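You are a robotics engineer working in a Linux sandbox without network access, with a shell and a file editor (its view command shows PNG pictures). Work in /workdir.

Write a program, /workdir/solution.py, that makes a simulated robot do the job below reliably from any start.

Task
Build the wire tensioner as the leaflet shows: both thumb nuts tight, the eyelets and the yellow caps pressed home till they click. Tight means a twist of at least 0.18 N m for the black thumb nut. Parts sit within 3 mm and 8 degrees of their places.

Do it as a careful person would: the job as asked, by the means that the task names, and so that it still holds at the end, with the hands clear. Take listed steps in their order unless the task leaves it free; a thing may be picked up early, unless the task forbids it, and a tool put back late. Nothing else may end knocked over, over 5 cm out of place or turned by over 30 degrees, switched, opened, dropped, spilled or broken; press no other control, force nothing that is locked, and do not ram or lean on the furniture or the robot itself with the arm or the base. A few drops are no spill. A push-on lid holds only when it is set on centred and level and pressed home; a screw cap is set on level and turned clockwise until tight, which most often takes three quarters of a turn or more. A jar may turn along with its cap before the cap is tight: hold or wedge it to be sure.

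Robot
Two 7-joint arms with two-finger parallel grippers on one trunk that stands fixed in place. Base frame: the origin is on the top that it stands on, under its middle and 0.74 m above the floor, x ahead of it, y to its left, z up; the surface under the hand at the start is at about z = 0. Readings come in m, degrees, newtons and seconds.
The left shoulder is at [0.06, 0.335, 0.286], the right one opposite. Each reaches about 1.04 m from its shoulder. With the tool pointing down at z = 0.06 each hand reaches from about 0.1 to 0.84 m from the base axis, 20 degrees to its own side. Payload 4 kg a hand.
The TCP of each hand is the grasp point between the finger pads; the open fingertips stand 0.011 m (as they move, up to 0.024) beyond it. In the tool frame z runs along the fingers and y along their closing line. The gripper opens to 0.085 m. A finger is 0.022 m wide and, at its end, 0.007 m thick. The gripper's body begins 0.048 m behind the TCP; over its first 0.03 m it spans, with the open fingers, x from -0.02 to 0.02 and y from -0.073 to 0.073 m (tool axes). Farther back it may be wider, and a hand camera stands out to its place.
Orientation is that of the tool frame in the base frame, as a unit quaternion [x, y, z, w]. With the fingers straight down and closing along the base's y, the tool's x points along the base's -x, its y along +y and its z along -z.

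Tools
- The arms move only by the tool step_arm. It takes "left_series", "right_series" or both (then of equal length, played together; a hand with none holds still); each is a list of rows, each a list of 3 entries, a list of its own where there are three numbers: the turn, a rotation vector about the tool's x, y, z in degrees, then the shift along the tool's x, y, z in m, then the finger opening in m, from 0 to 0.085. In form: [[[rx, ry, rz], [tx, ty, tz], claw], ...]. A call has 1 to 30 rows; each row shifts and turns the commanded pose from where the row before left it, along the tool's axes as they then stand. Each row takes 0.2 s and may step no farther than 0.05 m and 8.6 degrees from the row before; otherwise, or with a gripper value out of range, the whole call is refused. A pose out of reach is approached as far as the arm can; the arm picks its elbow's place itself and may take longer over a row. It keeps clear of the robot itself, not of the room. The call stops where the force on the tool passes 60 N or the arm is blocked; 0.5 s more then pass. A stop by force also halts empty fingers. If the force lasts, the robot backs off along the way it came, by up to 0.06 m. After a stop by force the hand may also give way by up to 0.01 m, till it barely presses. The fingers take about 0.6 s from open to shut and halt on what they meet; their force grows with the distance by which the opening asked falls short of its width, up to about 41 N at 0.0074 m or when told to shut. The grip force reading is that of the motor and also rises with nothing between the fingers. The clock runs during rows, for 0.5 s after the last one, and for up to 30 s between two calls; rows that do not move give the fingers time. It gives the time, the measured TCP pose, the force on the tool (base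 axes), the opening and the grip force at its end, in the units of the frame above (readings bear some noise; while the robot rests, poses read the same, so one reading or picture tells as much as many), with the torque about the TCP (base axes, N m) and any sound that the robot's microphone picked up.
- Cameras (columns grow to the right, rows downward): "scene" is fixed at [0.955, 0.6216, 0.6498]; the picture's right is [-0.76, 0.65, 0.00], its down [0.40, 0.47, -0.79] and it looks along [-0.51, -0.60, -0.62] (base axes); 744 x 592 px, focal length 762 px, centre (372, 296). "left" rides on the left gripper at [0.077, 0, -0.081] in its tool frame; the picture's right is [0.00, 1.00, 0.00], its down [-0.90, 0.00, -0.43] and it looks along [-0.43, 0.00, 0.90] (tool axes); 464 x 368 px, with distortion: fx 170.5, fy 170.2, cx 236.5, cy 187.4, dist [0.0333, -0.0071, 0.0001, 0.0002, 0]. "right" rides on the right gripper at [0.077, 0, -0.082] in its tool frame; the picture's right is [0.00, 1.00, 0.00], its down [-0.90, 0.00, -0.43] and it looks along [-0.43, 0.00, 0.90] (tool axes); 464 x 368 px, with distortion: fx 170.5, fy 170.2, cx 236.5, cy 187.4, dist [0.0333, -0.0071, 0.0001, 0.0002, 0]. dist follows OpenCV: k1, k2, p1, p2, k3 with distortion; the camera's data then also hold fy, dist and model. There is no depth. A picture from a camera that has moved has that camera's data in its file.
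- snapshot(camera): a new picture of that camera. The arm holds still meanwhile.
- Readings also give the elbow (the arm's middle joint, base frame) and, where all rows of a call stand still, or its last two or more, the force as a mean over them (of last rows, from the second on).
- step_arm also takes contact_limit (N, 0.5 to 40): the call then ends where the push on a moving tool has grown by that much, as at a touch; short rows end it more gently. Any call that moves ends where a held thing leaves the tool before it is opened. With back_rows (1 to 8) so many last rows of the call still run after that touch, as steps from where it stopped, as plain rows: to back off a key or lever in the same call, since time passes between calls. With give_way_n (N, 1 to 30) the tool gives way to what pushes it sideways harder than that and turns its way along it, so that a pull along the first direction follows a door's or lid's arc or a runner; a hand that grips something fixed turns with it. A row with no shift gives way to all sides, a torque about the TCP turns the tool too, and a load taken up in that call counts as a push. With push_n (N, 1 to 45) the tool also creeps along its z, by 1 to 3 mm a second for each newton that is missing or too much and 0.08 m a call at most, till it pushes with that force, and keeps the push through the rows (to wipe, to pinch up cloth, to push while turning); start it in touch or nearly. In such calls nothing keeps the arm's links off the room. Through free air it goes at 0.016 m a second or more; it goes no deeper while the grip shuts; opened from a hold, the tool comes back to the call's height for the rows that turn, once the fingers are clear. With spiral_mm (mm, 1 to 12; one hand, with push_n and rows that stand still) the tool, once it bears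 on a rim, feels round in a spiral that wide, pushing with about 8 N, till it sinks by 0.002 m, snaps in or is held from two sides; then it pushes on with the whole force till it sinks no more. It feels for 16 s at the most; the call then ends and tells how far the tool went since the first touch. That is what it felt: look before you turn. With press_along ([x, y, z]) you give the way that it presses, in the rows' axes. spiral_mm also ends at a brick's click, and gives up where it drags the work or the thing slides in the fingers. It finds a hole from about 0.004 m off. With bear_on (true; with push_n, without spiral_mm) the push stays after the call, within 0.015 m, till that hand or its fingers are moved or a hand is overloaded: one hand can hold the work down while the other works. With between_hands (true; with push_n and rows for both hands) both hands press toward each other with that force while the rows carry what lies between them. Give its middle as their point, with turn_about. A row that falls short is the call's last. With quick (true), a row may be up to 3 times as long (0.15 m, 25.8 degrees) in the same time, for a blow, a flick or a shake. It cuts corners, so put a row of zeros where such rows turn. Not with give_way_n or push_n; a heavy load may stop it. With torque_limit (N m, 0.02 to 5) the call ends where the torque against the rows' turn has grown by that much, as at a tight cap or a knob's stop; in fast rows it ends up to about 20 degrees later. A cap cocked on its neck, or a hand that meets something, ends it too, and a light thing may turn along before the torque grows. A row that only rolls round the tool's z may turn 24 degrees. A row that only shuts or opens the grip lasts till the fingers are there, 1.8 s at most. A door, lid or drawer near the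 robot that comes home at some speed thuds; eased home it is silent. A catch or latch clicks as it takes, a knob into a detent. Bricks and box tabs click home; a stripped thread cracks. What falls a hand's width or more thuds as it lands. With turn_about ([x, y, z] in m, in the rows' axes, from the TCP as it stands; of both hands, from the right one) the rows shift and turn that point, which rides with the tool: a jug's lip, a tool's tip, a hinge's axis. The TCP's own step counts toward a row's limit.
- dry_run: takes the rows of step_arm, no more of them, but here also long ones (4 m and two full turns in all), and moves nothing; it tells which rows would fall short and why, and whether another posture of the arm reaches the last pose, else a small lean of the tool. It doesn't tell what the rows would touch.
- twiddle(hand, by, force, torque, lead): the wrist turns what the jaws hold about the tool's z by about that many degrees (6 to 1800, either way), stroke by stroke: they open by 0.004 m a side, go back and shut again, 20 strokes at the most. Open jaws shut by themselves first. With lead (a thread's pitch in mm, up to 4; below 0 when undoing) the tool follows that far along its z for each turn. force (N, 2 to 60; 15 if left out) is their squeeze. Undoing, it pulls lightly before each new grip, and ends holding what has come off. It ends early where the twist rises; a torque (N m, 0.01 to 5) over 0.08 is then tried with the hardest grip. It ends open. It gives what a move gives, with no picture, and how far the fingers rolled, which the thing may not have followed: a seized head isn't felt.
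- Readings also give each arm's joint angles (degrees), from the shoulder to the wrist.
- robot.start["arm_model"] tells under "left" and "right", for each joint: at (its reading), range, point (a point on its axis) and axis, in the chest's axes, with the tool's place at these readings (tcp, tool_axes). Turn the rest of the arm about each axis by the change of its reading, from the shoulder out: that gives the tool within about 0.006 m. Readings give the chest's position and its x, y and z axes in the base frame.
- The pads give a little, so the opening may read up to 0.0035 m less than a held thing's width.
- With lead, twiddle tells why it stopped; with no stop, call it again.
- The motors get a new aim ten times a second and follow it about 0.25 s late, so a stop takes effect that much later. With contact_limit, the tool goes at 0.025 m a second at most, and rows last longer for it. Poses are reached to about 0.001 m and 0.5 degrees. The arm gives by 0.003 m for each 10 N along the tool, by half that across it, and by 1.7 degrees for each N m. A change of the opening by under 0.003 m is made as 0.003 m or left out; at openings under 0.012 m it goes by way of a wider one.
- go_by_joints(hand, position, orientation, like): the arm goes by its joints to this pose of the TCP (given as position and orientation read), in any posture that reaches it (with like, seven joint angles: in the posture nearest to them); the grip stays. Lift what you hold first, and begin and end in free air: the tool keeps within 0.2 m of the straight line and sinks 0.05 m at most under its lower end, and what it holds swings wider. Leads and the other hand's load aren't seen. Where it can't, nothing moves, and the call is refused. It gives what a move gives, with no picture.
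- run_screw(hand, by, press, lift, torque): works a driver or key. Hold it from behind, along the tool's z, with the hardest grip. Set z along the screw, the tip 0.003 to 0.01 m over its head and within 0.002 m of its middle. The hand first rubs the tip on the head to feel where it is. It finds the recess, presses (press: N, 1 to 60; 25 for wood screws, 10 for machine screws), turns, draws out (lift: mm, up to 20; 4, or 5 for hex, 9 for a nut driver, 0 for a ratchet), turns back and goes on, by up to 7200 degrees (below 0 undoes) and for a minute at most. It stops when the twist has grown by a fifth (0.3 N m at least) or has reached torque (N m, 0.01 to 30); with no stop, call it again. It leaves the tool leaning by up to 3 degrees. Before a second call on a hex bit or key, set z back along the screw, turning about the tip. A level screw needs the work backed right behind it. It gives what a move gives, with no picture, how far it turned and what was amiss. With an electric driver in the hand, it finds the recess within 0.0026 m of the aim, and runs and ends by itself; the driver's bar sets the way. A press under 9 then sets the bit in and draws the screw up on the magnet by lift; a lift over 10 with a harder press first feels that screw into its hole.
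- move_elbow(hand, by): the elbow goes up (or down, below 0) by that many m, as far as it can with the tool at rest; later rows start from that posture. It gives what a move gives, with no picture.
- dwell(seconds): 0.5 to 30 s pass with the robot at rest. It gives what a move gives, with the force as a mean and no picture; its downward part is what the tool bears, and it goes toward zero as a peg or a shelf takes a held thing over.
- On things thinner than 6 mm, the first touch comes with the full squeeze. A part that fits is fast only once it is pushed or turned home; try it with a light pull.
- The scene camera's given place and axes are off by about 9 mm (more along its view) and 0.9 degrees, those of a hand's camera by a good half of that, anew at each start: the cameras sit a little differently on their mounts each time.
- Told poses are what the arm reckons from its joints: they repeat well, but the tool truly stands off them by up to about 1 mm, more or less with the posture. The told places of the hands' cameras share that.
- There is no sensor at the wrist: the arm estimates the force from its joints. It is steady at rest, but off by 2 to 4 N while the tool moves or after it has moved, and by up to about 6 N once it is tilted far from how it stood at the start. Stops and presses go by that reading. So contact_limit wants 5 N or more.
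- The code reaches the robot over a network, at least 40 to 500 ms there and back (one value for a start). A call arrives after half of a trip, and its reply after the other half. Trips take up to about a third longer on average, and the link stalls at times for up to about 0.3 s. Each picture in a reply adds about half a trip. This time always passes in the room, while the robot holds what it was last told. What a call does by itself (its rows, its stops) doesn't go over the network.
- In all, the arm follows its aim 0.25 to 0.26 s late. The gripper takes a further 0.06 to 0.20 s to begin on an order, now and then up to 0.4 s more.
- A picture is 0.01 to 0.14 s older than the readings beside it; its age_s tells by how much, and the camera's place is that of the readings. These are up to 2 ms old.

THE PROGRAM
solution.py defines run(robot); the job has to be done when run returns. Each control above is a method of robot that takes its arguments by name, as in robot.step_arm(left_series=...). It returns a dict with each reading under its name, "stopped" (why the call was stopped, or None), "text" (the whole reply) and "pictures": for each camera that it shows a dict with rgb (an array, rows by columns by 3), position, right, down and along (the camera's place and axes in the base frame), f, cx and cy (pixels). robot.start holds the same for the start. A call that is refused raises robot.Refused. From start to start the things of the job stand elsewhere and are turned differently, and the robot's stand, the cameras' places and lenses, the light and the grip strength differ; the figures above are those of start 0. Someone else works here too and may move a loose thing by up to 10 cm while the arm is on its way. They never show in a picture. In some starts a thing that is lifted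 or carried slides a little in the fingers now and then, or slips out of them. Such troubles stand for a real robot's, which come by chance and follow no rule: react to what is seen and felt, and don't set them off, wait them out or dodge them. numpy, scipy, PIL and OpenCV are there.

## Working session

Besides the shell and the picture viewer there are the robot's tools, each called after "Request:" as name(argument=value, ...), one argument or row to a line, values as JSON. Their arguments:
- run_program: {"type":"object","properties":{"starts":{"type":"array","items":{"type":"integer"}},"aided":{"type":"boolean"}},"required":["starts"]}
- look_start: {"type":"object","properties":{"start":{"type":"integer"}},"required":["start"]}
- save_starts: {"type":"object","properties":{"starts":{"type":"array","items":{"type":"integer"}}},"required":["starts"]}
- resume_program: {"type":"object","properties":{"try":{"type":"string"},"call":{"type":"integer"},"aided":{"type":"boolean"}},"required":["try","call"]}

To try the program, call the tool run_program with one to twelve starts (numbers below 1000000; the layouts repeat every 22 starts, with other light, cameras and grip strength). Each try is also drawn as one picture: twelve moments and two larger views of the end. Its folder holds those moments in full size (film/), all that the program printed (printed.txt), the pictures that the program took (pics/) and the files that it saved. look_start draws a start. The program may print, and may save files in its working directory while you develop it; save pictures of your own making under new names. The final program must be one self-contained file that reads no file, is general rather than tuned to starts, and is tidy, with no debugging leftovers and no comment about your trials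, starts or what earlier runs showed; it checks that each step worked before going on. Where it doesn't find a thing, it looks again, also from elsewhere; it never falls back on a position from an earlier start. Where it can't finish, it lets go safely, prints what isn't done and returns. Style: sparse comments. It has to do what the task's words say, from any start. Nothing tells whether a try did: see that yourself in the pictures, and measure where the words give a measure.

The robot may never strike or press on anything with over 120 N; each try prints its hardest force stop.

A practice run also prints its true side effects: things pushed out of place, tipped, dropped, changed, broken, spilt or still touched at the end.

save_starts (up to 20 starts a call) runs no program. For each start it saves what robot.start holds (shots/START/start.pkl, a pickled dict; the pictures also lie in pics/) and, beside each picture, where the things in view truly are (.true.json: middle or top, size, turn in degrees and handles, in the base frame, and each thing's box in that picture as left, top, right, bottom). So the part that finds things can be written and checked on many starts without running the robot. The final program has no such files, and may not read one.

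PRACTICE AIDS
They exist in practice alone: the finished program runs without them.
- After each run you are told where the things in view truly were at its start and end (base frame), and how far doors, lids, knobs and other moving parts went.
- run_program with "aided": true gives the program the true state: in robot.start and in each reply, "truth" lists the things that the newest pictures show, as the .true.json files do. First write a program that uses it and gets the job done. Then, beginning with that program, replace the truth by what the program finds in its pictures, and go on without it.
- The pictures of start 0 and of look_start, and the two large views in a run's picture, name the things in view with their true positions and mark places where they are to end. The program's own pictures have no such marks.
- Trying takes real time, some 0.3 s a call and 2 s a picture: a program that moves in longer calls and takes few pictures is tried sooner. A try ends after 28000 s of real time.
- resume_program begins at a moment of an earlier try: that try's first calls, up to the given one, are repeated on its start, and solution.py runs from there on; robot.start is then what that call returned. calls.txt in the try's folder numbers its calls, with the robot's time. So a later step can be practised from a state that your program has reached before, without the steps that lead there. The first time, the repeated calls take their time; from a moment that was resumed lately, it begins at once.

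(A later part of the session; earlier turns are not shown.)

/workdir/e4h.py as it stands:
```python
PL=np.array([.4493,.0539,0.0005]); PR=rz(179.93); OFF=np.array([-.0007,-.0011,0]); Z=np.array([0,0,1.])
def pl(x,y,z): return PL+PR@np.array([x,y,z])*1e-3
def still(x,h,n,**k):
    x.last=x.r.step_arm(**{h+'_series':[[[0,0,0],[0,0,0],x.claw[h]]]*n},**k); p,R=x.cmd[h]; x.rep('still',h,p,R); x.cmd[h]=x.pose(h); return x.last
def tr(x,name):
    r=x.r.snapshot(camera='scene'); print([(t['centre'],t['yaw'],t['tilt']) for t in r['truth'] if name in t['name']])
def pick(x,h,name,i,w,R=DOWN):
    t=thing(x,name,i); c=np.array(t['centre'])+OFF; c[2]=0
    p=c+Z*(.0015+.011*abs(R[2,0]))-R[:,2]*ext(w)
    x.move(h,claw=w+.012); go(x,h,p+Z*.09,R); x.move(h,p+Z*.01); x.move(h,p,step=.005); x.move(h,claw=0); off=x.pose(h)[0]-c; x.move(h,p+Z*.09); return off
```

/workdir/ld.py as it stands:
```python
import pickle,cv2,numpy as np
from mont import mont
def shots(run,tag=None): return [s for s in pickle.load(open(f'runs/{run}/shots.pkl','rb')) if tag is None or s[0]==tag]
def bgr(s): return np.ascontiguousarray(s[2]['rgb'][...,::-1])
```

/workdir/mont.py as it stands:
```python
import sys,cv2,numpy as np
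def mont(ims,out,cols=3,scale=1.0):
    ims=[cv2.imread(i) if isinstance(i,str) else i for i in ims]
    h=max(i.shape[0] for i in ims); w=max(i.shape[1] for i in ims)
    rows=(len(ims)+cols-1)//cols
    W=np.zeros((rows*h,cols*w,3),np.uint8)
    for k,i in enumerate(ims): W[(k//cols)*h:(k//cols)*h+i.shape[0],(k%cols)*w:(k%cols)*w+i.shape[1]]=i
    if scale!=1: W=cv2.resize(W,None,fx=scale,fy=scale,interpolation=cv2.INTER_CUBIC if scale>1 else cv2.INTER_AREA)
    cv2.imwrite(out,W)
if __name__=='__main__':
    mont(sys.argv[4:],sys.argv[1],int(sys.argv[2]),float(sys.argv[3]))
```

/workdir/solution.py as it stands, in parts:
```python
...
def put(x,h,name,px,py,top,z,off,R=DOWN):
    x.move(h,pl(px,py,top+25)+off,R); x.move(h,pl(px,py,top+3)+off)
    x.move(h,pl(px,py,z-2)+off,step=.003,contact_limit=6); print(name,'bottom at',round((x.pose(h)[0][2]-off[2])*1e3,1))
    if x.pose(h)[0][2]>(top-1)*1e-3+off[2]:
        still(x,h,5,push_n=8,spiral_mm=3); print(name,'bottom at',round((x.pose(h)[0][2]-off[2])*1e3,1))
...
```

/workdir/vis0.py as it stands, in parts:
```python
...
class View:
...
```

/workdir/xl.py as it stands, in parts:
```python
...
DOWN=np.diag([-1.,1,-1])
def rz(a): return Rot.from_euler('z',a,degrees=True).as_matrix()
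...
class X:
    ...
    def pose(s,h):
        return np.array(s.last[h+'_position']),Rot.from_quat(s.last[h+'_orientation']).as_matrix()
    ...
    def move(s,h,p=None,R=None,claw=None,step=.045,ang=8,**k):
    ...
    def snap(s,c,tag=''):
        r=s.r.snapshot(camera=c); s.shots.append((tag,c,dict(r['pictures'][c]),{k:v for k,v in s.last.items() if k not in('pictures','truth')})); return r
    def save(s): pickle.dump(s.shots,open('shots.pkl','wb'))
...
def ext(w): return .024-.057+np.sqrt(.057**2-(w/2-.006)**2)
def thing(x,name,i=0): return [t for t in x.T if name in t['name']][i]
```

View /workdir/v/a.png

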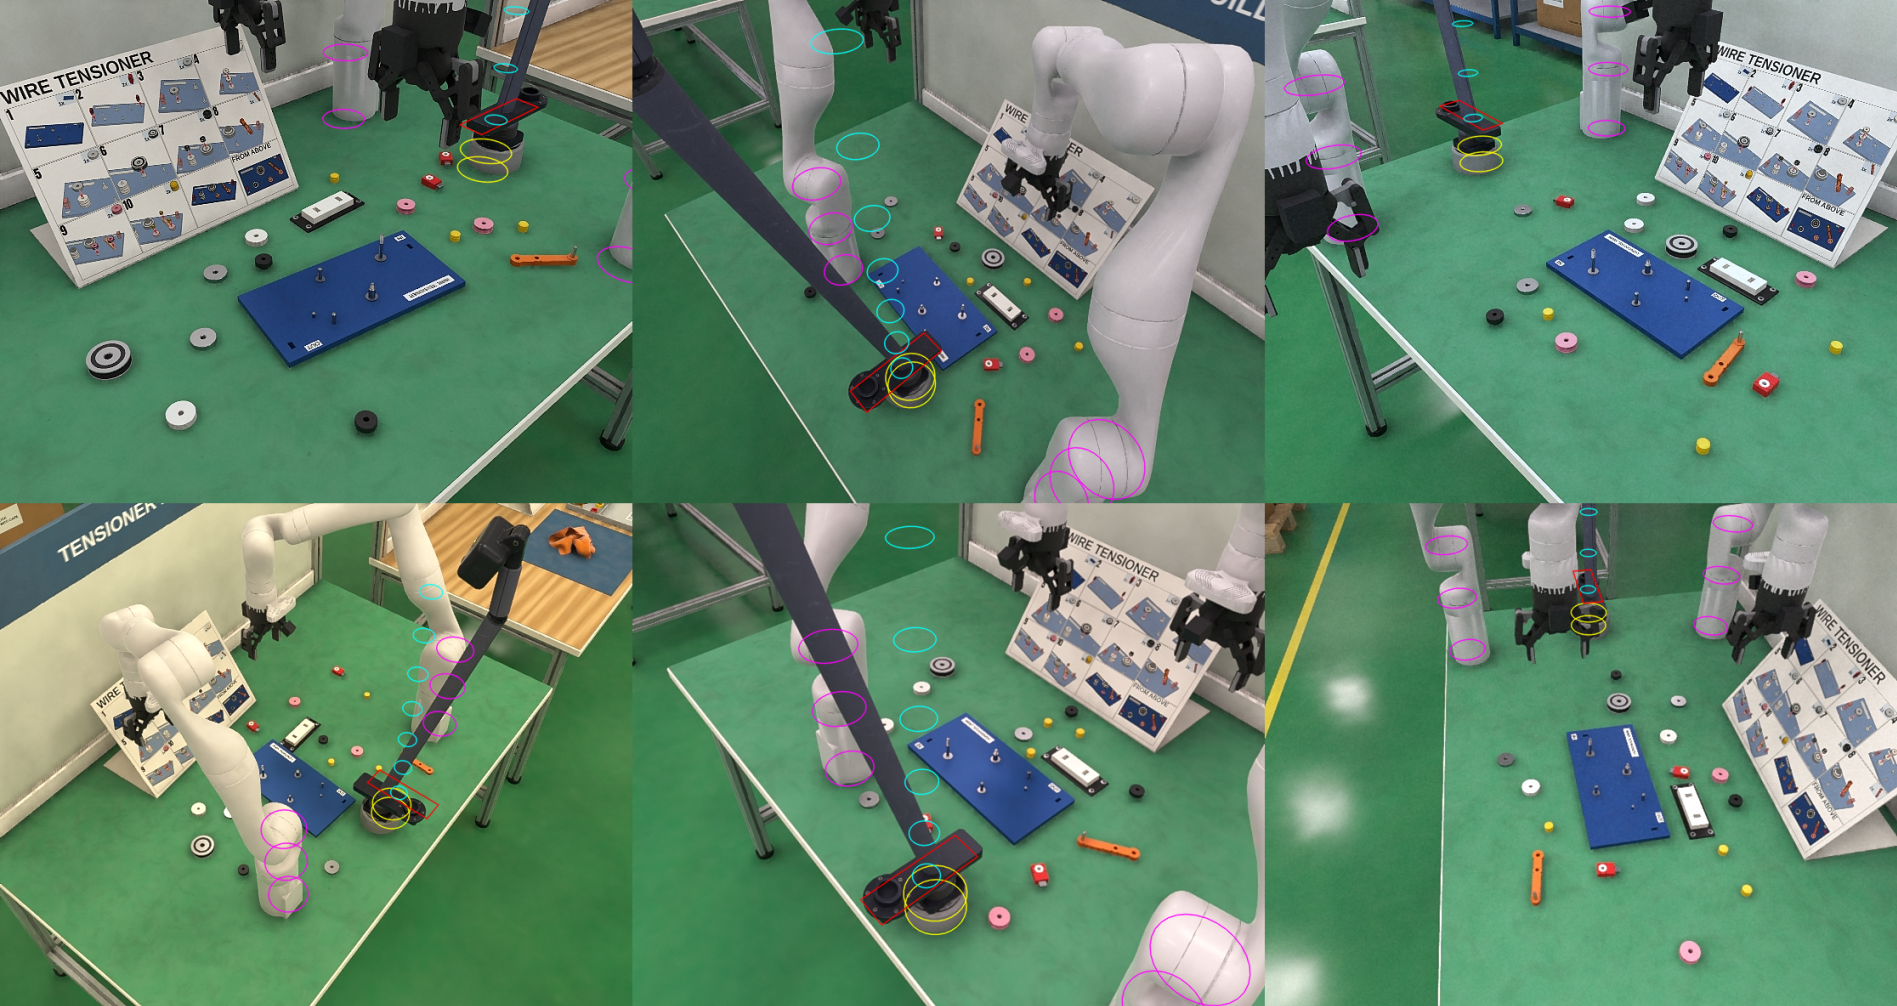

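```bash
cd /workdir && cat > e8.py <<'E'
def aim(d): return rz(d+180)@DOWN
def tr(x,*name): print([(t['name'].split()[-1],t['centre'],t['yaw'],t['tilt']) for t in x.r.snapshot(camera='scene')['truth'] if any(n in t['name'] for n in name) and abs(t['centre'][0]-.40)<.08 and abs(t['centre'][1]-.04)<.07])
def elbow(x,h,by):
    a=x.last; x.last=x.r.move_elbow(hand=h,by=by); l=x.last
    print('elbow',by,a[h+'_joint angles'],'->',l[h+'_joint angles'],a[h+'_elbow'],l[h+'_elbow'],'dt',round(l['time']-a['time'],1),np.subtract(l[h+'_position'],a[h+'_position']).round(4),l['stopped'],[t for t in l['text'].split('\n') if not t.startswith(('left_','right_','time','chest'))])
def pick2(x,h,name,i,w,d):
    t=thing(x,name,i); c=np.array(t['centre'])+OFF; c[2]=0; R=aim(d)
    p=c+Z*(.002+ext(w))
    x.move(h,p+Z*.08,R,claw=w+.014); x.snap(h,name+'_pre'); x.move(h,p); x.move(h,claw=0); off=x.pose(h)[0]-c; x.move(h,p+Z*.08); x.snap(h,name+'_held'); return off*Z
def press(x,h,f):
    p=x.cmd[h][0]; x.move(h,p-Z*.018,step=.001,contact_limit=f); x.move(h,p-Z*.001)
def run(robot):
    import sys; sys.stdout=open('log.txt','w',buffering=1)
    x=X(robot); x.T=robot.start['truth']
    elbow(x,'left',.2); elbow(x,'left',.2); elbow(x,'right',.2)
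    x.move('left',[.38,.42,.3],aim(120)); x.move('left',R=aim(30)); elbow(x,'left',.1)
    h='right'; x.move(h,[.36,-.02,.2],aim(120)); x.move(h,[.3,.05,.15],aim(40)); elbow(x,h,.1)
    t=thing(x,'arm'); print(t); y=t['yaw']; c=np.array(t['centre'])+OFF; c[2]=0
    R=aim(y+180); p=c+rz(y)@[-.019,0,0]+Z*(.002+ext(.016))
    x.move(h,p+Z*.07,R,claw=.034); x.snap(h,'arm_pre'); x.move(h,p); x.move(h,claw=0); x.move(h,p+Z*.08); x.snap(h,'arm_held')
    A=rz(124.93); off=A@[.0225,0,0]+Z*(.002+ext(.016))
    x.move(h,pl(62,45,80)+off,aim(304.93)); elbow(x,h,.1)
    x.move(h,pl(62,45,50)+off); x.snap(h,'arm_over'); tr(x,'arm','plate')
    x.move(h,pl(62,45,32)+off); x.move(h,pl(62,45,10)+off,step=.003,contact_limit=6); tr(x,'arm','plate')
    print('bottom',x.pose(h)[0][2]-off[2])
    if x.pose(h)[0][2]-off[2]>.016: still(x,h,5,push_n=8,spiral_mm=3); tr(x,'arm','plate'); print('bottom',x.pose(h)[0][2]-off[2])
    if x.pose(h)[0][2]-off[2]>.016: still(x,h,5,push_n=8,spiral_mm=3); tr(x,'arm','plate'); print('bottom',x.pose(h)[0][2]-off[2])
    x.move(h,claw=.034); x.move(h,x.pose(h)[0]+Z*.06); x.snap(h,'arm_on'); tr(x,'arm','plate')
    t=[t for t in robot.snapshot(camera='scene')['truth'] if 'arm' in t['name']][0]
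    pin=PR.T@(np.array(t['centre'])+OFF+rz(t['yaw'])@[.0435,0,0]-PL)*1e3; print(pin)
    off=pick2(x,h,'pulley',0,.032,40); x.move(h,pl(pin[0],pin[1],65)+off); x.snap(h,'pulley_over')
    put(x,h,'pulley',pin[0],pin[1],45,20,off,aim(40)); tr(x,'arm','pulley'); x.move(h,claw=.046); x.move(h,x.pose(h)[0]+Z*.06); x.snap(h,'pulley_on'); tr(x,'arm','pulley')
    for i,(a,b,top,z) in enumerate([(62,45,29,20),(pin[0],pin[1],45,32)]):
        off=pick2(x,h,'cap',i,.016,40); x.move(h,pl(a,b,top+25)+off); x.snap(h,'cap_over')
        put(x,h,'cap',a,b,top,z,off,aim(40)); tr(x,'cap','arm'); press(x,h,35); print('bottom',x.pose(h)[0][2]-off[2]); x.move(h,claw=.03); x.move(h,x.pose(h)[0]+Z*.06); x.snap(h,'cap_on'); tr(x,'cap','arm','pulley')
    x.save()
E
cat am.py xl.py e4h.py e8.py > solution.py; cut -c1-260 runs/010_start33/log.txt | head -4; cut -c1-260 runs/009_start77/log.txt 2>/dev/null| head -5
```

```text
torque 0.22
go r [ 0.3501 -0.2503  0.3002] err [ 0.1 -0.3  0.2] [0.2 0.1 0. ] F [3.1, 1.4, -1.9] op 0.0851 0.1 T [-0.27, 0.55, -0.06] t 2.1 real 2 
go l [0.4    0.2502 0.3006] err [0.  0.2 0.6] [ 0.3 -0.2 -0.1] F [0.0, 0.4, 1.0] op 0.0851 0.1 T [-0.08, -0.17, 0.09] t 8.4 real 7 
wheel bottom at 13.8
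```

Request:
run_program(
  starts=[11],
  aided=true,
)

```text
start 11: the program crashed; ended at 40 s after 36 calls; force stops 0; side effects: wt pulley is still touched; picture: runs/011_start11/film.png
truly, at the start (base frame, m): tensioner plate middle [0.45, 0.055, 0.029], turned 180.0 degrees; steel pressure disc middle [0.514, -0.15, 0.004], turned -68.0 degrees; white wiper pad middle [0.675, 0.058, 0.005], turned -124.0 degrees; white wiper pad middle [0.66, -0.077, 0.005], turned -31.0 degrees; steel pressure disc middle [0.698, 0.207, 0.004], turned -180.0 degrees; tension wheel middle [0.554, -0.077, 0.008], turned -6.0 degrees; orange dancer arm middle [0.16, 0.168, 0.016], turned -150.0 degrees; pink guide pulley middle [0.251, 0.094, 0.006], turned -50.0 degrees; pink guide pulley middle [0.194, 0.001, 0.006], turned -73.0 degrees; black thumb nut middle [0.754, 0.009, 0.008], turned 72.0 degrees; black thumb nut middle [0.822, 0.099, 0.008], turned -39.0 degrees; yellow retaining cap middle [0.25, -0.058, 0.007], turned -165.0 degrees; yellow retaining cap middle [0.33, 0.24, 0.007], turned 75.0 degrees; yellow retaining cap middle [0.39, 0.157, 0.007], turned -174.0 degrees; red wire eyelet middle [0.427, 0.222, 0.007], turned 111.0 degrees; red wire eyelet middle [0.627, -0.156, 0.007], turned 51.0 degrees
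truly, at the end (base frame, m): tensioner plate middle [0.45, 0.055, 0.029], turned -180.0 degrees; steel pressure disc middle [0.514, -0.15, 0.004], turned -68.0 degrees; white wiper pad middle [0.675, 0.058, 0.005], turned -124.0 degrees; white wiper pad middle [0.66, -0.077, 0.005], turned -31.0 degrees; steel pressure disc middle [0.698, 0.207, 0.004], turned -180.0 degrees; tension wheel middle [0.554, -0.077, 0.008], turned -6.0 degrees; orange dancer arm middle [0.365, 0.044, 0.028], turned 125.0 degrees; pink guide pulley middle [0.34, 0.079, 0.072], turned -50.0 degrees; pink guide pulley middle [0.194, 0.001, 0.006], turned -73.0 degrees; black thumb nut middle [0.754, 0.009, 0.008], turned 72.0 degrees; black thumb nut middle [0.822, 0.099, 0.008], turned -39.0 degrees; yellow retaining cap middle [0.25, -0.058, 0.007], turned -165.0 degrees; yellow retaining cap middle [0.33, 0.24, 0.007], turned 75.0 degrees; yellow retaining cap middle [0.39, 0.157, 0.007], turned -174.0 degrees; red wire eyelet middle [0.427, 0.222, 0.007], turned 111.0 degrees; red wire eyelet middle [0.627, -0.156, 0.007], turned 51.0 degrees
Traceback (most recent call last):
  File "solution.py", line 124, in run
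    put(x,h,'pulley',pin[0],pin[1],45,20,off,aim(40)); tr(x,'arm','pulley'); x.move(h,claw=.046); x.move(h,x.pose(h)[0]+Z*.06); x.snap(h,'pulley_on'); tr(x,'arm','pulley')
    ^^^
NameError: name 'put' is not defined
```

```bash
cd /workdir && cut -c1-300 runs/011_start11/log.txt; sed -n '/^def put/,/^def pick/p' e7.py | head -5 > put.py; cat am.py xl.py e4h.py put.py e8.py > solution.py; python -c "import solution"
```

```text
elbow 0.2 [-41.0, 39.1, -84.5, 91.5, 39.1, 85.4, 134.4] -> [0.1, 15.3, -8.6, 92.9, 2.4, 72.0, 171.0] [0.2491, 0.5089, 0.6172] [0.17, 0.3351, 0.6919] dt 3.3 [-0.0003 -0.0003 -0.0002] None ['left hand out of reach, approached as far as the arm can: row 1']
elbow 0.2 [0.1, 15.3, -8.6, 92.9, 2.4, 72.0, 171.0] -> [0.1, 15.3, -8.6, 92.8, 2.4, 72.0, 170.9] [0.17, 0.3351, 0.6919] [0.17, 0.3351, 0.6919] dt 0.9 [0.     0.0002 0.0001] None ['left hand out of reach, approached as far as the arm can: row 1']
elbow 0.2 [4.2, 23.3, -36.0, 87.5, 14.1, 73.9, 138.2] -> [10.4, 21.5, -26.3, 87.7, 9.9, 73.1, 142.1] [0.2232, -0.3248, 0.6738] [0.21, -0.3081, 0.678] dt 1.2 [-0.0001  0.      0.    ] None ['right hand out of reach, approached as far as the arm can: row 1']
move l [0.3828 0.4141 0.2991] err [ 2.8 -5.9 -0.9] [ 0.2 -0.3  2.6] F [0.4, 0.7, 0.2] op 0.0851 0.1 T [-0.19, -0.03, -0.12] t 8.5 real 7 ['left hand out of reach, approached as far as the arm can: row 8 (row 8: joint 6, 7 at its end (1 is at the shoulder); short by 0.007 m and 3.0 degrees)']
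move l [0.3821 0.4129 0.2992] err [ 2.1 -7.1 -0.8] [ 0.1 -0.4 92.1] F [-0.4, 1.2, 0.5] op 0.0851 0.0 T [-0.19, -0.1, -0.08] t 9.3 real 8 ['left hand out of reach, approached as far as the arm can: row 1 (row 1: joint 6, 7 at its end (1 is at the shoulder); short by 0.001 m and 7.0 degrees)']
elbow 0.1 [-56.7, 66.2, -127.5, 102.3, 55.1, 117.5, 175.6] -> [-56.7, 66.2, -127.5, 102.3, 55.1, 117.5, 175.6] [0.257, 0.6591, 0.4599] [0.257, 0.6591, 0.4599] dt 0.9 [ 0.      0.     -0.0001] None ['left hand out of reach, approached as far as the arm can: row 1']
elbow 0.1 [60.2, 28.7, 3.9, 99.5, -2.4, 51.9, -15.5] -> [60.1, 28.6, 3.8, 99.6, -2.4, 51.8, -15.3] [0.165, -0.1569, 0.655] [0.165, -0.1569, 0.655] dt 0.9 [ 0.0001 -0.0003 -0.0001] None ['right hand out of reach, approached as far as the arm can: row 1']
{'name': 'orange dancer arm', 'centre': [0.16, 0.168, 0.016], 'size': [0.103, 0.02, 0.032], 'yaw': -150.0, 'tilt': 0, 'foot_top_z': [0.0, 0.032]}
elbow 0.1 [67.9, 37.7, 30.0, 97.9, -23.2, 50.6, -83.4] -> [62.2, 36.3, 20.8, 97.7, -16.0, 48.9, -89.6] [0.164, -0.092, 0.6171] [0.182, -0.1111, 0.6241] dt 1.2 [-0.0001  0.0005  0.0005] None ['right hand out of reach, approached as far as the arm can: row 1']
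[('plate', [0.45, 0.055, 0.029], 180.0, 0), ('arm', [0.364, 0.043, 0.066], 125.0, 0)]
[('plate', [0.45, 0.055, 0.029], -180.0, 0), ('arm', [0.365, 0.044, 0.028], 125.0, 0)]
bottom 0.013235098525495544
[('plate', [0.45, 0.055, 0.029], -180.0, 0), ('arm', [0.365, 0.044, 0.028], 125.0, 0)]
[109.98058794 -24.49876561  27.5       ]
```

Request:
run_program(
  starts=[11],
  aided=true,
)

```text
start 11: the program ran to its end; ended at 107 s after 83 calls; force stops 0; side effects: none; picture: runs/012_start11/film.png
truly, at the start (base frame, m): tensioner plate middle [0.45, 0.055, 0.029], turned 180.0 degrees; steel pressure disc middle [0.514, -0.15, 0.004], turned -68.0 degrees; white wiper pad middle [0.675, 0.058, 0.005], turned -124.0 degrees; white wiper pad middle [0.66, -0.077, 0.005], turned -31.0 degrees; steel pressure disc middle [0.698, 0.207, 0.004], turned -180.0 degrees; tension wheel middle [0.554, -0.077, 0.008], turned -6.0 degrees; orange dancer arm middle [0.16, 0.168, 0.016], turned -150.0 degrees; pink guide pulley middle [0.251, 0.094, 0.006], turned -50.0 degrees; pink guide pulley middle [0.194, 0.001, 0.006], turned -73.0 degrees; black thumb nut middle [0.754, 0.009, 0.008], turned 72.0 degrees; black thumb nut middle [0.822, 0.099, 0.008], turned -39.0 degrees; yellow retaining cap middle [0.25, -0.058, 0.007], turned -165.0 degrees; yellow retaining cap middle [0.33, 0.24, 0.007], turned 75.0 degrees; yellow retaining cap middle [0.39, 0.157, 0.007], turned -174.0 degrees; red wire eyelet middle [0.427, 0.222, 0.007], turned 111.0 degrees; red wire eyelet middle [0.627, -0.156, 0.007], turned 51.0 degrees
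truly, at the end (base frame, m): tensioner plate middle [0.45, 0.053, 0.029], turned -179.0 degrees; steel pressure disc middle [0.514, -0.15, 0.004], turned -68.0 degrees; white wiper pad middle [0.675, 0.058, 0.005], turned -124.0 degrees; white wiper pad middle [0.66, -0.077, 0.005], turned -31.0 degrees; steel pressure disc middle [0.698, 0.207, 0.004], turned -180.0 degrees; tension wheel middle [0.554, -0.077, 0.008], turned -6.0 degrees; orange dancer arm middle [0.365, 0.041, 0.028], turned 126.0 degrees; pink guide pulley middle [0.34, 0.076, 0.029], turned -50.0 degrees; pink guide pulley middle [0.194, 0.001, 0.006], turned -73.0 degrees; black thumb nut middle [0.754, 0.009, 0.008], turned 72.0 degrees; black thumb nut middle [0.822, 0.099, 0.008], turned -39.0 degrees; yellow retaining cap middle [0.389, 0.008, 0.03], turned -161.0 degrees; yellow retaining cap middle [0.25, 0.183, 0.007], turned 67.0 degrees; yellow retaining cap middle [0.39, 0.157, 0.007], turned -174.0 degrees; red wire eyelet middle [0.427, 0.222, 0.007], turned 111.0 degrees; red wire eyelet middle [0.627, -0.156, 0.007], turned 51.0 degrees
```

```bash
cd /workdir && tail -n +14 runs/012_start11/log.txt | cut -c1-330; python - <<'E'
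from ld import *
S=shots('012_start11'); ims=[]
for s in S:
    im=bgr(s).copy(); cv2.putText(im,s[0],(5,15),0,.6,(0,255,255),2); ims.append(im)
mont(ims,'v/a.png',4,1.0)
E
```

```text
still r [0.3746 0.0278 0.0389] err [  0.4  -0.3 -15.9] [ 0.5  0.9 -0.1] F [1.1, -1.7, 1.2] op 0.0161 38.7 T [0.28, 0.2, -0.05] t 41.6 real 60 ['the right tool went since the first touch: [0.0006, -0.0007, -0.0004]', 'stopped in row 5 (right hand): it sank and bears again, or is held from two sides; the commanded pose is now the 
[('plate', [0.45, 0.054, 0.029], -180.0, 0), ('arm', [0.365, 0.043, 0.028], 125.0, 0)]
bottom 0.012935098525495542
[('plate', [0.45, 0.054, 0.029], -180.0, 0), ('arm', [0.365, 0.043, 0.028], 125.0, 0)]
[109.97936621 -23.49876635  27.5       ]
move r [0.339  0.0782 0.0471] err [-0.3  0.7  4.4] [-0.3 -0.1 -0.2] F [0.1, -1.9, 0.6] op 0.0319 38.4 T [0.31, 0.13, 0.17] t 57.7 real 81 ['stopped in row 10 (right hand): TOUCH']
pulley bottom at 22.9
[('arm', [0.364, 0.043, 0.028], 125.0, 0), ('pulley', [0.339, 0.078, 0.029], -50.0, 0)]
[('arm', [0.364, 0.043, 0.028], 125.0, 0), ('pulley', [0.339, 0.078, 0.029], -50.0, 0)]
move r [0.3882 0.0096 0.0539] err [ 1.   0.6 10. ] [0.3 0.2 0.2] F [0.3, 0.2, 0.1] op 0.0156 38.4 T [-0.15, 0.09, 0.11] t 69.7 real 99 ['stopped in row 4 (right hand): TOUCH']
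cap bottom at 28.5
still r [0.3886 0.0075 0.0493] err [ 0.4 -2.1 -4.6] [ 0.8 -0.2  0.4] F [1.1, -2.9, 1.1] op 0.0156 38.6 T [0.09, 0.2, -0.09] t 79.8 real 123 ['the right tool went since the first touch: [0.0003, -0.0019, -0.0047]', 'stopped in row 5 (right hand): it sank and bears again, or is held from two sides; the commanded pose is now the me
cap bottom at 23.9
[('arm', [0.364, 0.042, 0.028], 126.0, 0), ('cap', [0.389, 0.008, 0.031], -165.0, 1)]
move r [0.389  0.0078 0.0464] err [ 0.4  0.3 15.1] [-0.1 -0.4 -0. ] F [-4.3, -9.7, 30.0] op 0.0156 38.8 T [-0.09, 0.32, -0.08] t 84.1 real 133 ['heard: snap']
move r [0.3889 0.0078 0.0493] err [0.3 0.3 1. ] [ 0.  -0.1 -0. ] F [1.3, -3.6, 1.7] op 0.0156 39.0 T [0.17, 0.06, -0.18] t 84.9 real 136 ['heard: pop']
bottom 0.023899999999999998
[('arm', [0.365, 0.042, 0.028], 126.0, 0), ('pulley', [0.34, 0.077, 0.029], -50.0, 0), ('cap', [0.389, 0.008, 0.03], -161.0, 0)]
move r [0.3393 0.0788 0.0674] err [-0.   1.3 12.2] [ 0.2  0.2 -0. ] F [0.5, -1.6, 0.6] op 0.0 28.0 T [0.3, 0.26, 0.16] t 98.7 real 152 ['stopped in row 5 (right hand): TOUCH']
cap bottom at 42.7
[('arm', [0.365, 0.042, 0.028], 126.0, 0), ('cap', [0.389, 0.008, 0.03], -161.0, 0)]
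move r [0.3399 0.0793 0.0675] err [ 0.6  0.5 18.1] [ 0.  -0.5 -0.1] F [1.4, -1.1, 1.3] op 0.0 28.5 T [0.29, 0.23, 0.13] t 103.3 real 165 ['stopped in row 18 (right hand): TOUCH']
bottom 0.042899999999999994
[('arm', [0.365, 0.041, 0.028], 126.0, 0), ('pulley', [0.34, 0.076, 0.029], -50.0, 0), ('cap', [0.389, 0.008, 0.03], -161.0, 0)]
```

View /workdir/v/a.png

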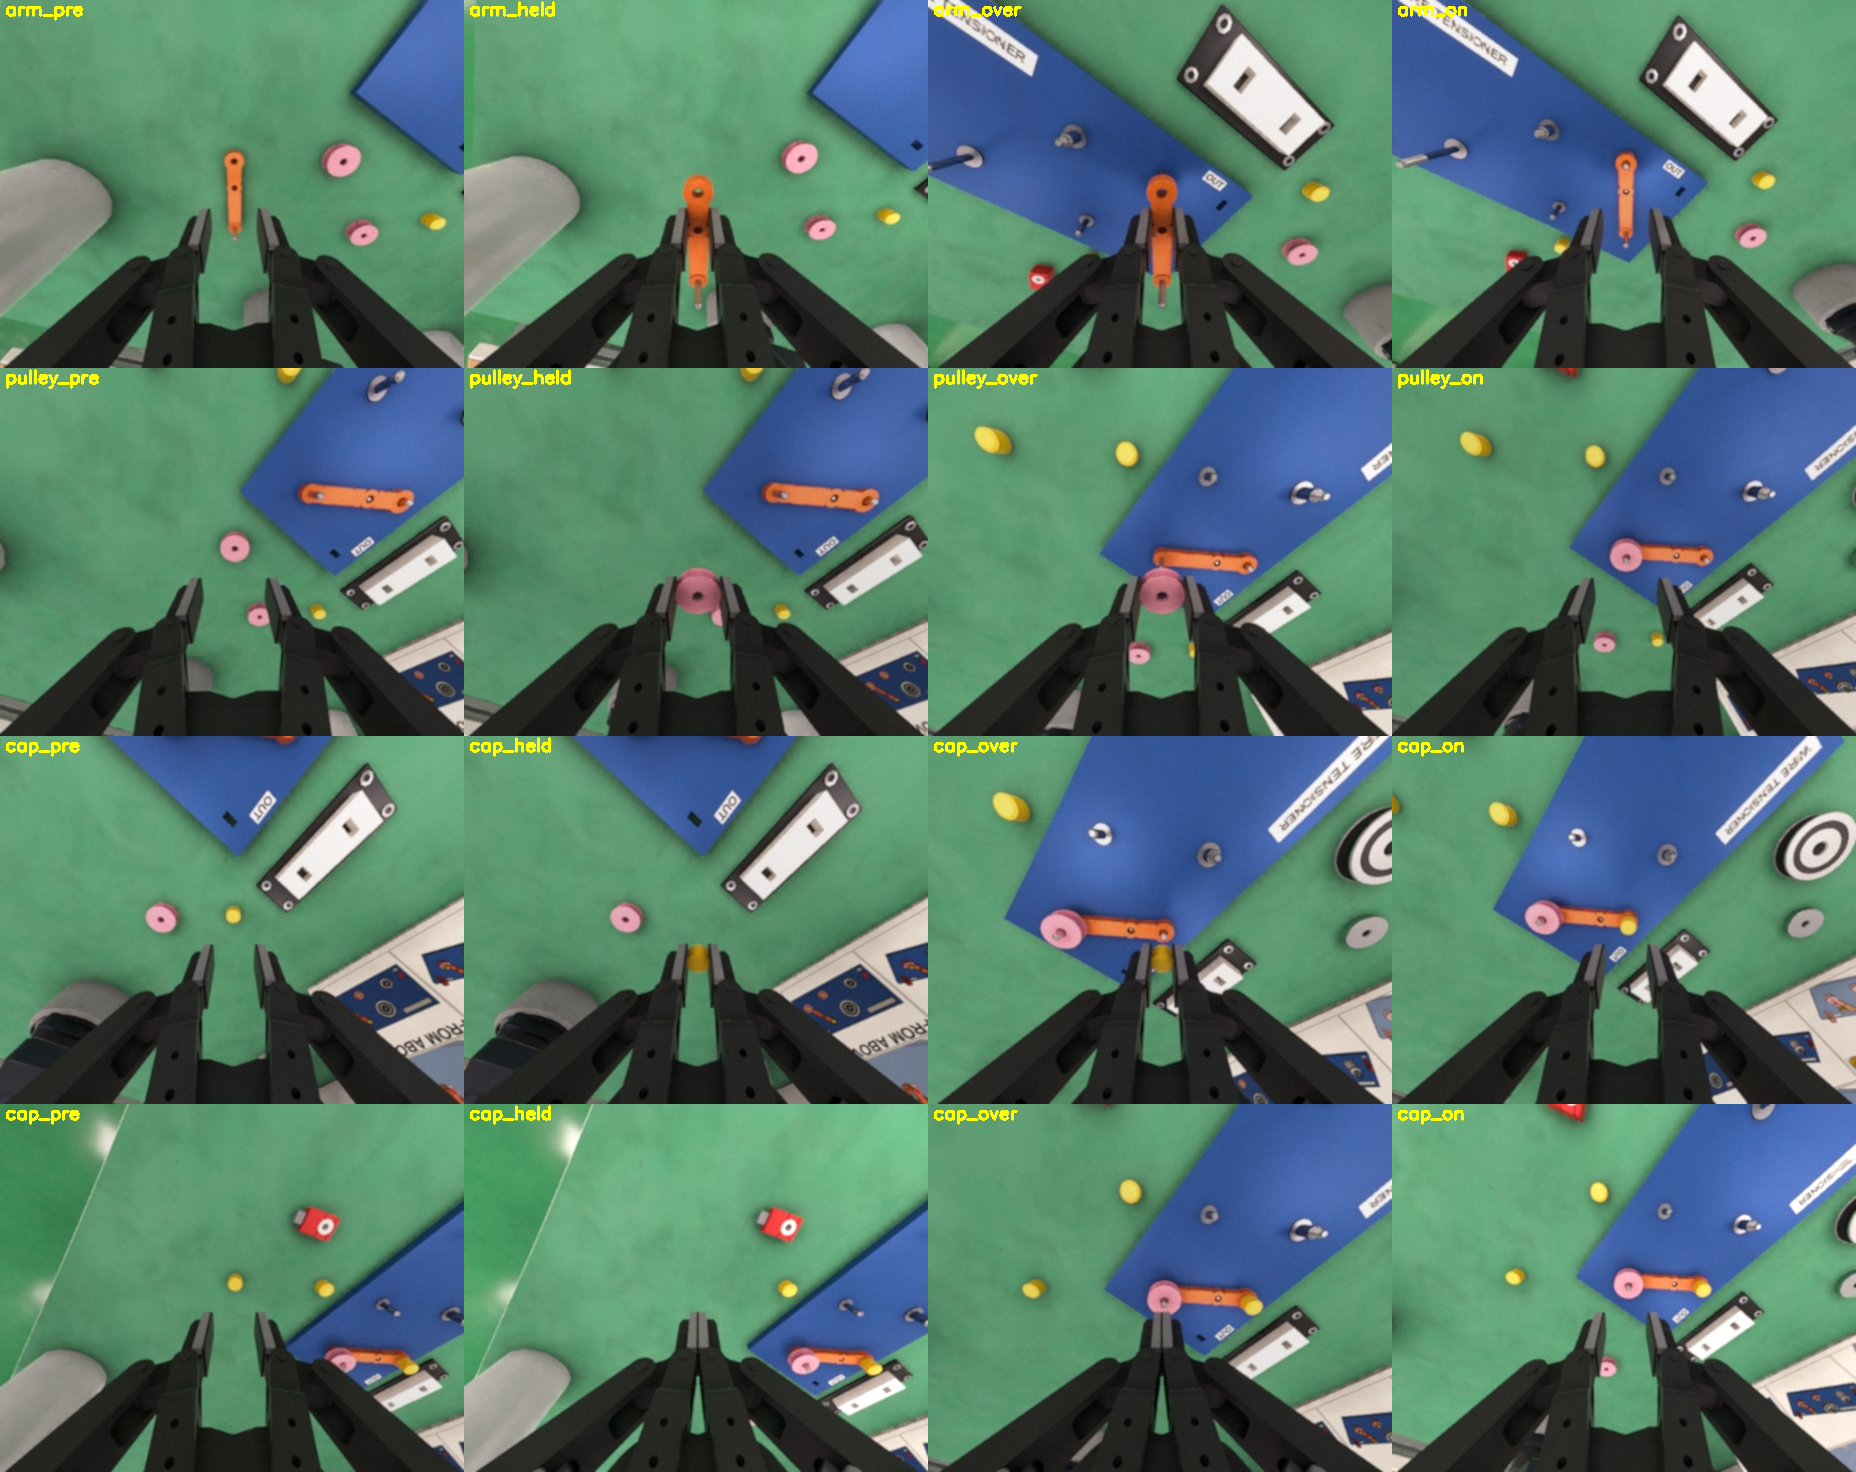

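```bash
cd /workdir && cat > cs.py <<'E'
import pickle,numpy as np,cv2,json
from vis0 import *; from tr import truth
from collections import defaultdict
D=defaultdict(list); G=[]
for s in range(40):
    st=pickle.load(open(f'shots/{s}/start.pkl','rb'))
    for c in('left','right','scene'):
        v=View(st['pictures'][c]); im=v.im
        r,g,b=im.transpose(2,0,1); m=(g>r*1.2)&(g>b*1.05)&(g>50)
        tg=np.median(im[m],0); G.append(tg)
        T=json.load(open(f'shots/{s}/pics/000_{c}.true.json'))['things']
        for t in T:
            k=t['name'].split()[-1]
            bx=[v for kk,v in t.items() if 'box' in kk][0]
            if k in('plate','leaflet'):
                if k=='plate':
                    sub=im[max(0,int(bx[1])):int(bx[3]),max(0,int(bx[0])):int(bx[2])].reshape(-1,3); sub=sub[sub[:,2]>sub[:,1]*1.15]
                    if len(sub)>200: D[k].append(np.r_[np.median(sub,0),tg])
                continue
            x0,y0,x1,y1=[int(round(a)) for a in bx]
            if x0<2 or y0<2 or x1>im.shape[1]-2 or (c!='scene' and y1>210) or y1>im.shape[0]-2: continue
            sub=im[y0:y1+1,x0:x1+1].reshape(-1,3); d=np.linalg.norm(sub-tg,axis=1); sub=sub[d>np.percentile(d,70)]
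            if len(sub): D[k+('S' if c=='scene' else '')].append(np.r_[np.median(sub,0),tg])
G=np.array(G); print('green',*[np.percentile(G,p,0).round() for p in(0,5,50,95,100)])
print('ratio',*[np.percentile(G/G[:,1:2],p,0).round(2) for p in(0,5,50,95,100)])
ref=np.median(G,0)
for k,a in sorted(D.items()):
    a=np.array(a); n=a[:,:3]/a[:,3:]*ref
    print(k,len(a),'raw',*[np.percentile(a[:,:3],p,0).round() for p in(5,50,95)],'norm',*[np.percentile(n,p,0).round() for p in(5,50,95)])
print(T[0])
E
python cs.py
```

```text
Traceback (most recent call last):
  File "/workdir/cs.py", line 14, in <module>
    bx=[v for kk,v in t.items() if 'box' in kk][0]
       ~~~~~~~~~~~~~~~~~~~~~~~~~~~~~~~~~~~~~~~~^^^
IndexError: list index out of range
```

```bash
cd /workdir && python -c "
import json;d=json.load(open('shots/1/pics/000_left.true.json'));print({k:(v if k!='things' else 0) for k,v in d.items()});[print(t) for t in d['things']]; print([t for t in json.load(open('shots/18/pics/000_right.true.json'))['things'] if 'eyelet' in t['name']])"
```

```text
{'time_s': 0.0, 'things': 0}
{'name': 'tensioner plate', 'centre': [0.295, 0.1, 0.029], 'size': [0.3, 0.15, 0.058], 'yaw': -90.0, 'tilt': 0, 'foot_top_z': [0.0, 0.059], 'box': [-2, -4, 134, 45]}
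{'name': 'steel pressure disc', 'centre': [0.435, 0.176, 0.004], 'size': [0.036, 0.036, 0.008], 'yaw': -158.0, 'tilt': 0, 'foot_top_z': [0.0, 0.008], 'box': [90, 76, 114, 99]}
{'name': 'white wiper pad', 'centre': [0.121, 0.131, 0.005], 'size': [0.036, 0.036, 0.01], 'yaw': 15.0, 'tilt': 0, 'foot_top_z': [0.0, 0.01]}
{'name': 'white wiper pad', 'centre': [0.489, 0.397, 0.005], 'size': [0.036, 0.036, 0.01], 'yaw': -39.0, 'tilt': 0, 'foot_top_z': [0.0, 0.01], 'box': [217, 111, 236, 131]}
{'name': 'steel pressure disc', 'centre': [0.091, 0.203, 0.004], 'size': [0.036, 0.036, 0.008], 'yaw': 168.0, 'tilt': 0, 'foot_top_z': [0.0, 0.008]}
{'name': 'tension wheel', 'centre': [0.217, 0.344, 0.008], 'size': [0.056, 0.056, 0.016], 'yaw': -173.0, 'tilt': 0, 'foot_top_z': [0.0, 0.016]}
{'name': 'orange dancer arm', 'centre': [0.231, -0.269, 0.016], 'size': [0.103, 0.02, 0.032], 'yaw': 177.0, 'tilt': 0, 'foot_top_z': [0.0, 0.032]}
{'name': 'pink guide pulley', 'centre': [0.444, -0.285, 0.006], 'size': [0.032, 0.032, 0.012], 'yaw': -130.0, 'tilt': 0, 'foot_top_z': [0.0, 0.012]}
{'name': 'pink guide pulley', 'centre': [0.465, -0.145, 0.006], 'size': [0.032, 0.032, 0.012], 'yaw': 60.0, 'tilt': 0, 'foot_top_z': [0.0, 0.012]}
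{'name': 'black thumb nut', 'centre': [0.327, 0.299, 0.008], 'size': [0.026, 0.026, 0.016], 'yaw': -24.0, 'tilt': 0, 'foot_top_z': [0.0, 0.016], 'box': [145, -4, 166, 17]}
{'name': 'black thumb nut', 'centre': [0.403, 0.316, 0.008], 'size': [0.026, 0.026, 0.016], 'yaw': 42.0, 'tilt': 0, 'foot_top_z': [0.0, 0.016], 'box': [167, 56, 185, 77]}
{'name': 'yellow retaining cap', 'centre': [0.276, -0.116, 0.007], 'size': [0.016, 0.016, 0.014], 'yaw': 60.0, 'tilt': 0, 'foot_top_z': [0.0, 0.014]}
{'name': 'yellow retaining cap', 'centre': [0.495, 0.092, 0.007], 'size': [0.016, 0.016, 0.014], 'yaw': -30.0, 'tilt': 0, 'foot_top_z': [0.0, 0.014], 'box': [62, 120, 76, 129]}
{'name': 'yellow retaining cap', 'centre': [0.112, 0.054, 0.007], 'size': [0.016, 0.016, 0.014], 'yaw': -131.0, 'tilt': 0, 'foot_top_z': [0.0, 0.014]}
{'name': 'red wire eyelet', 'centre': [0.45, 0.195, 0.012], 'size': [0.013, 0.022, 0.04], 'yaw': 45.0, 'tilt': 60, 'foot_top_z': [-0.004, 0.027], 'box': [96, 84, 127, 109]}
{'name': 'red wire eyelet', 'centre': [0.426, -0.214, 0.007], 'size': [0.013, 0.022, 0.04], 'yaw': 58.0, 'tilt': 90, 'foot_top_z': [0.0, 0.013]}
[{'name': 'red wire eyelet', 'centre': [0.456, 0.016, 0.011], 'size': [0.013, 0.022, 0.04], 'yaw': 0.0, 'tilt': 101, 'foot_top_z': [0.0, 0.023], 'box': [311, 149, 330, 170]}, {'name': 'red wire eyelet', 'centre': [0.339, -0.144, 0.007], 'size': [0.013, 0.022, 0.04], 'yaw': 40.0, 'tilt': 90, 'foot_top_z': [0.0, 0.013], 'box': [224, 72, 246, 101]}]
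```

```bash
cd /workdir && sed -i "s/            bx=\[v for kk,v in t.items() if 'box' in kk\]\[0\]/            if 'box' not in t: continue\n            bx=t['box']/" cs.py && python cs.py
```

```text
green [ 60. 108.  73.] [ 67. 120.  80.] [ 81. 142. 102.] [106. 183. 134.] [119. 200. 143.]
ratio [0.49 1.   0.6 ] [0.53 1.   0.66] [0.57 1.   0.72] [0.61 1.   0.76] [0.64 1.   0.8 ]
arm 5 raw [148. 100.  50.] [216. 125.  68.] [234. 136.  75.] norm [149. 101.  50.] [186. 107.  56.] [221. 130.  74.]
armS 40 raw [178.  99.  43.] [226. 124.  59.] [254. 157.  89.] norm [174. 100.  48.] [229. 125.  58.] [276. 145.  86.]
cap 114 raw [203. 175.  41.] [244. 214.  70.] [255. 255. 131.] norm [187. 188.  45.] [236. 207.  71.] [261. 221. 109.]
capS 111 raw [220. 184.  38.] [248. 216.  67.] [255. 254. 115.] norm [197. 195.  45.] [252. 216.  67.] [289. 242. 109.]
disc 84 raw [79. 93. 73.] [176. 166. 164.] [246. 245. 243.] norm [78. 95. 76.] [169. 163. 158.] [259. 254. 256.]
discS 78 raw [53. 74. 61.] [172. 170. 162.] [255. 255. 251.] norm [55. 76. 57.] [177. 167. 165.] [248. 235. 246.]
eyelet 64 raw [188.  49.  46.] [216.  69.  64.] [248. 116. 110.] norm [169.  51.  49.] [212.  65.  61.] [230. 131. 124.]
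eyeletS 79 raw [169.  37.  36.] [218.  60.  60.] [253. 104.  99.] norm [176.  43.  44.] [222.  62.  61.] [253.  89.  85.]
nut 83 raw [23. 34. 29.] [42. 49. 42.] [59. 66. 61.] norm [25. 36. 28.] [41. 48. 42.] [54. 59. 53.]
nutS 80 raw [13. 23. 15.] [26. 37. 27.] [45. 56. 47.] norm [14. 25. 17.] [24. 37. 28.] [45. 55. 46.]
pad 71 raw [218. 212. 202.] [252. 246. 238.] [255. 255. 255.] norm [194. 195. 197.] [243. 241. 232.] [266. 257. 248.]
padS 75 raw [232. 222. 212.] [253. 253. 242.] [255. 255. 255.] norm [198. 198. 191.] [255. 250. 243.] [294. 279. 286.]
plate 119 raw [ 38.  67. 116.] [ 51.  82. 142.] [ 66. 108. 180.] norm [ 40.  69. 125.] [ 50.  82. 142.] [ 61.  91. 159.]
pulley 66 raw [214. 142. 154.] [245. 165. 180.] [255. 212. 222.] norm [188. 156. 168.] [241. 164. 178.] [263. 174. 188.]
pulleyS 76 raw [216. 141. 152.] [249. 171. 185.] [255. 218. 231.] norm [198. 159. 171.] [251. 171. 186.] [284. 193. 221.]
wheel 44 raw [150. 146. 137.] [189. 184. 178.] [232. 231. 227.] norm [152. 156. 148.] [184. 181. 176.] [204. 201. 200.]
wheelS 40 raw [38. 36. 36.] [212. 208. 202.] [255. 249. 245.] norm [29. 31. 27.] [214. 206. 202.] [255. 235. 261.]
{'name': 'tensioner plate', 'centre': [0.536, -0.167, 0.029], 'size': [0.3, 0.15, 0.058], 'yaw': -143.0, 'tilt': 0, 'foot_top_z': [0.0, 0.059], 'box': [199, 304, 428, 428]}
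```

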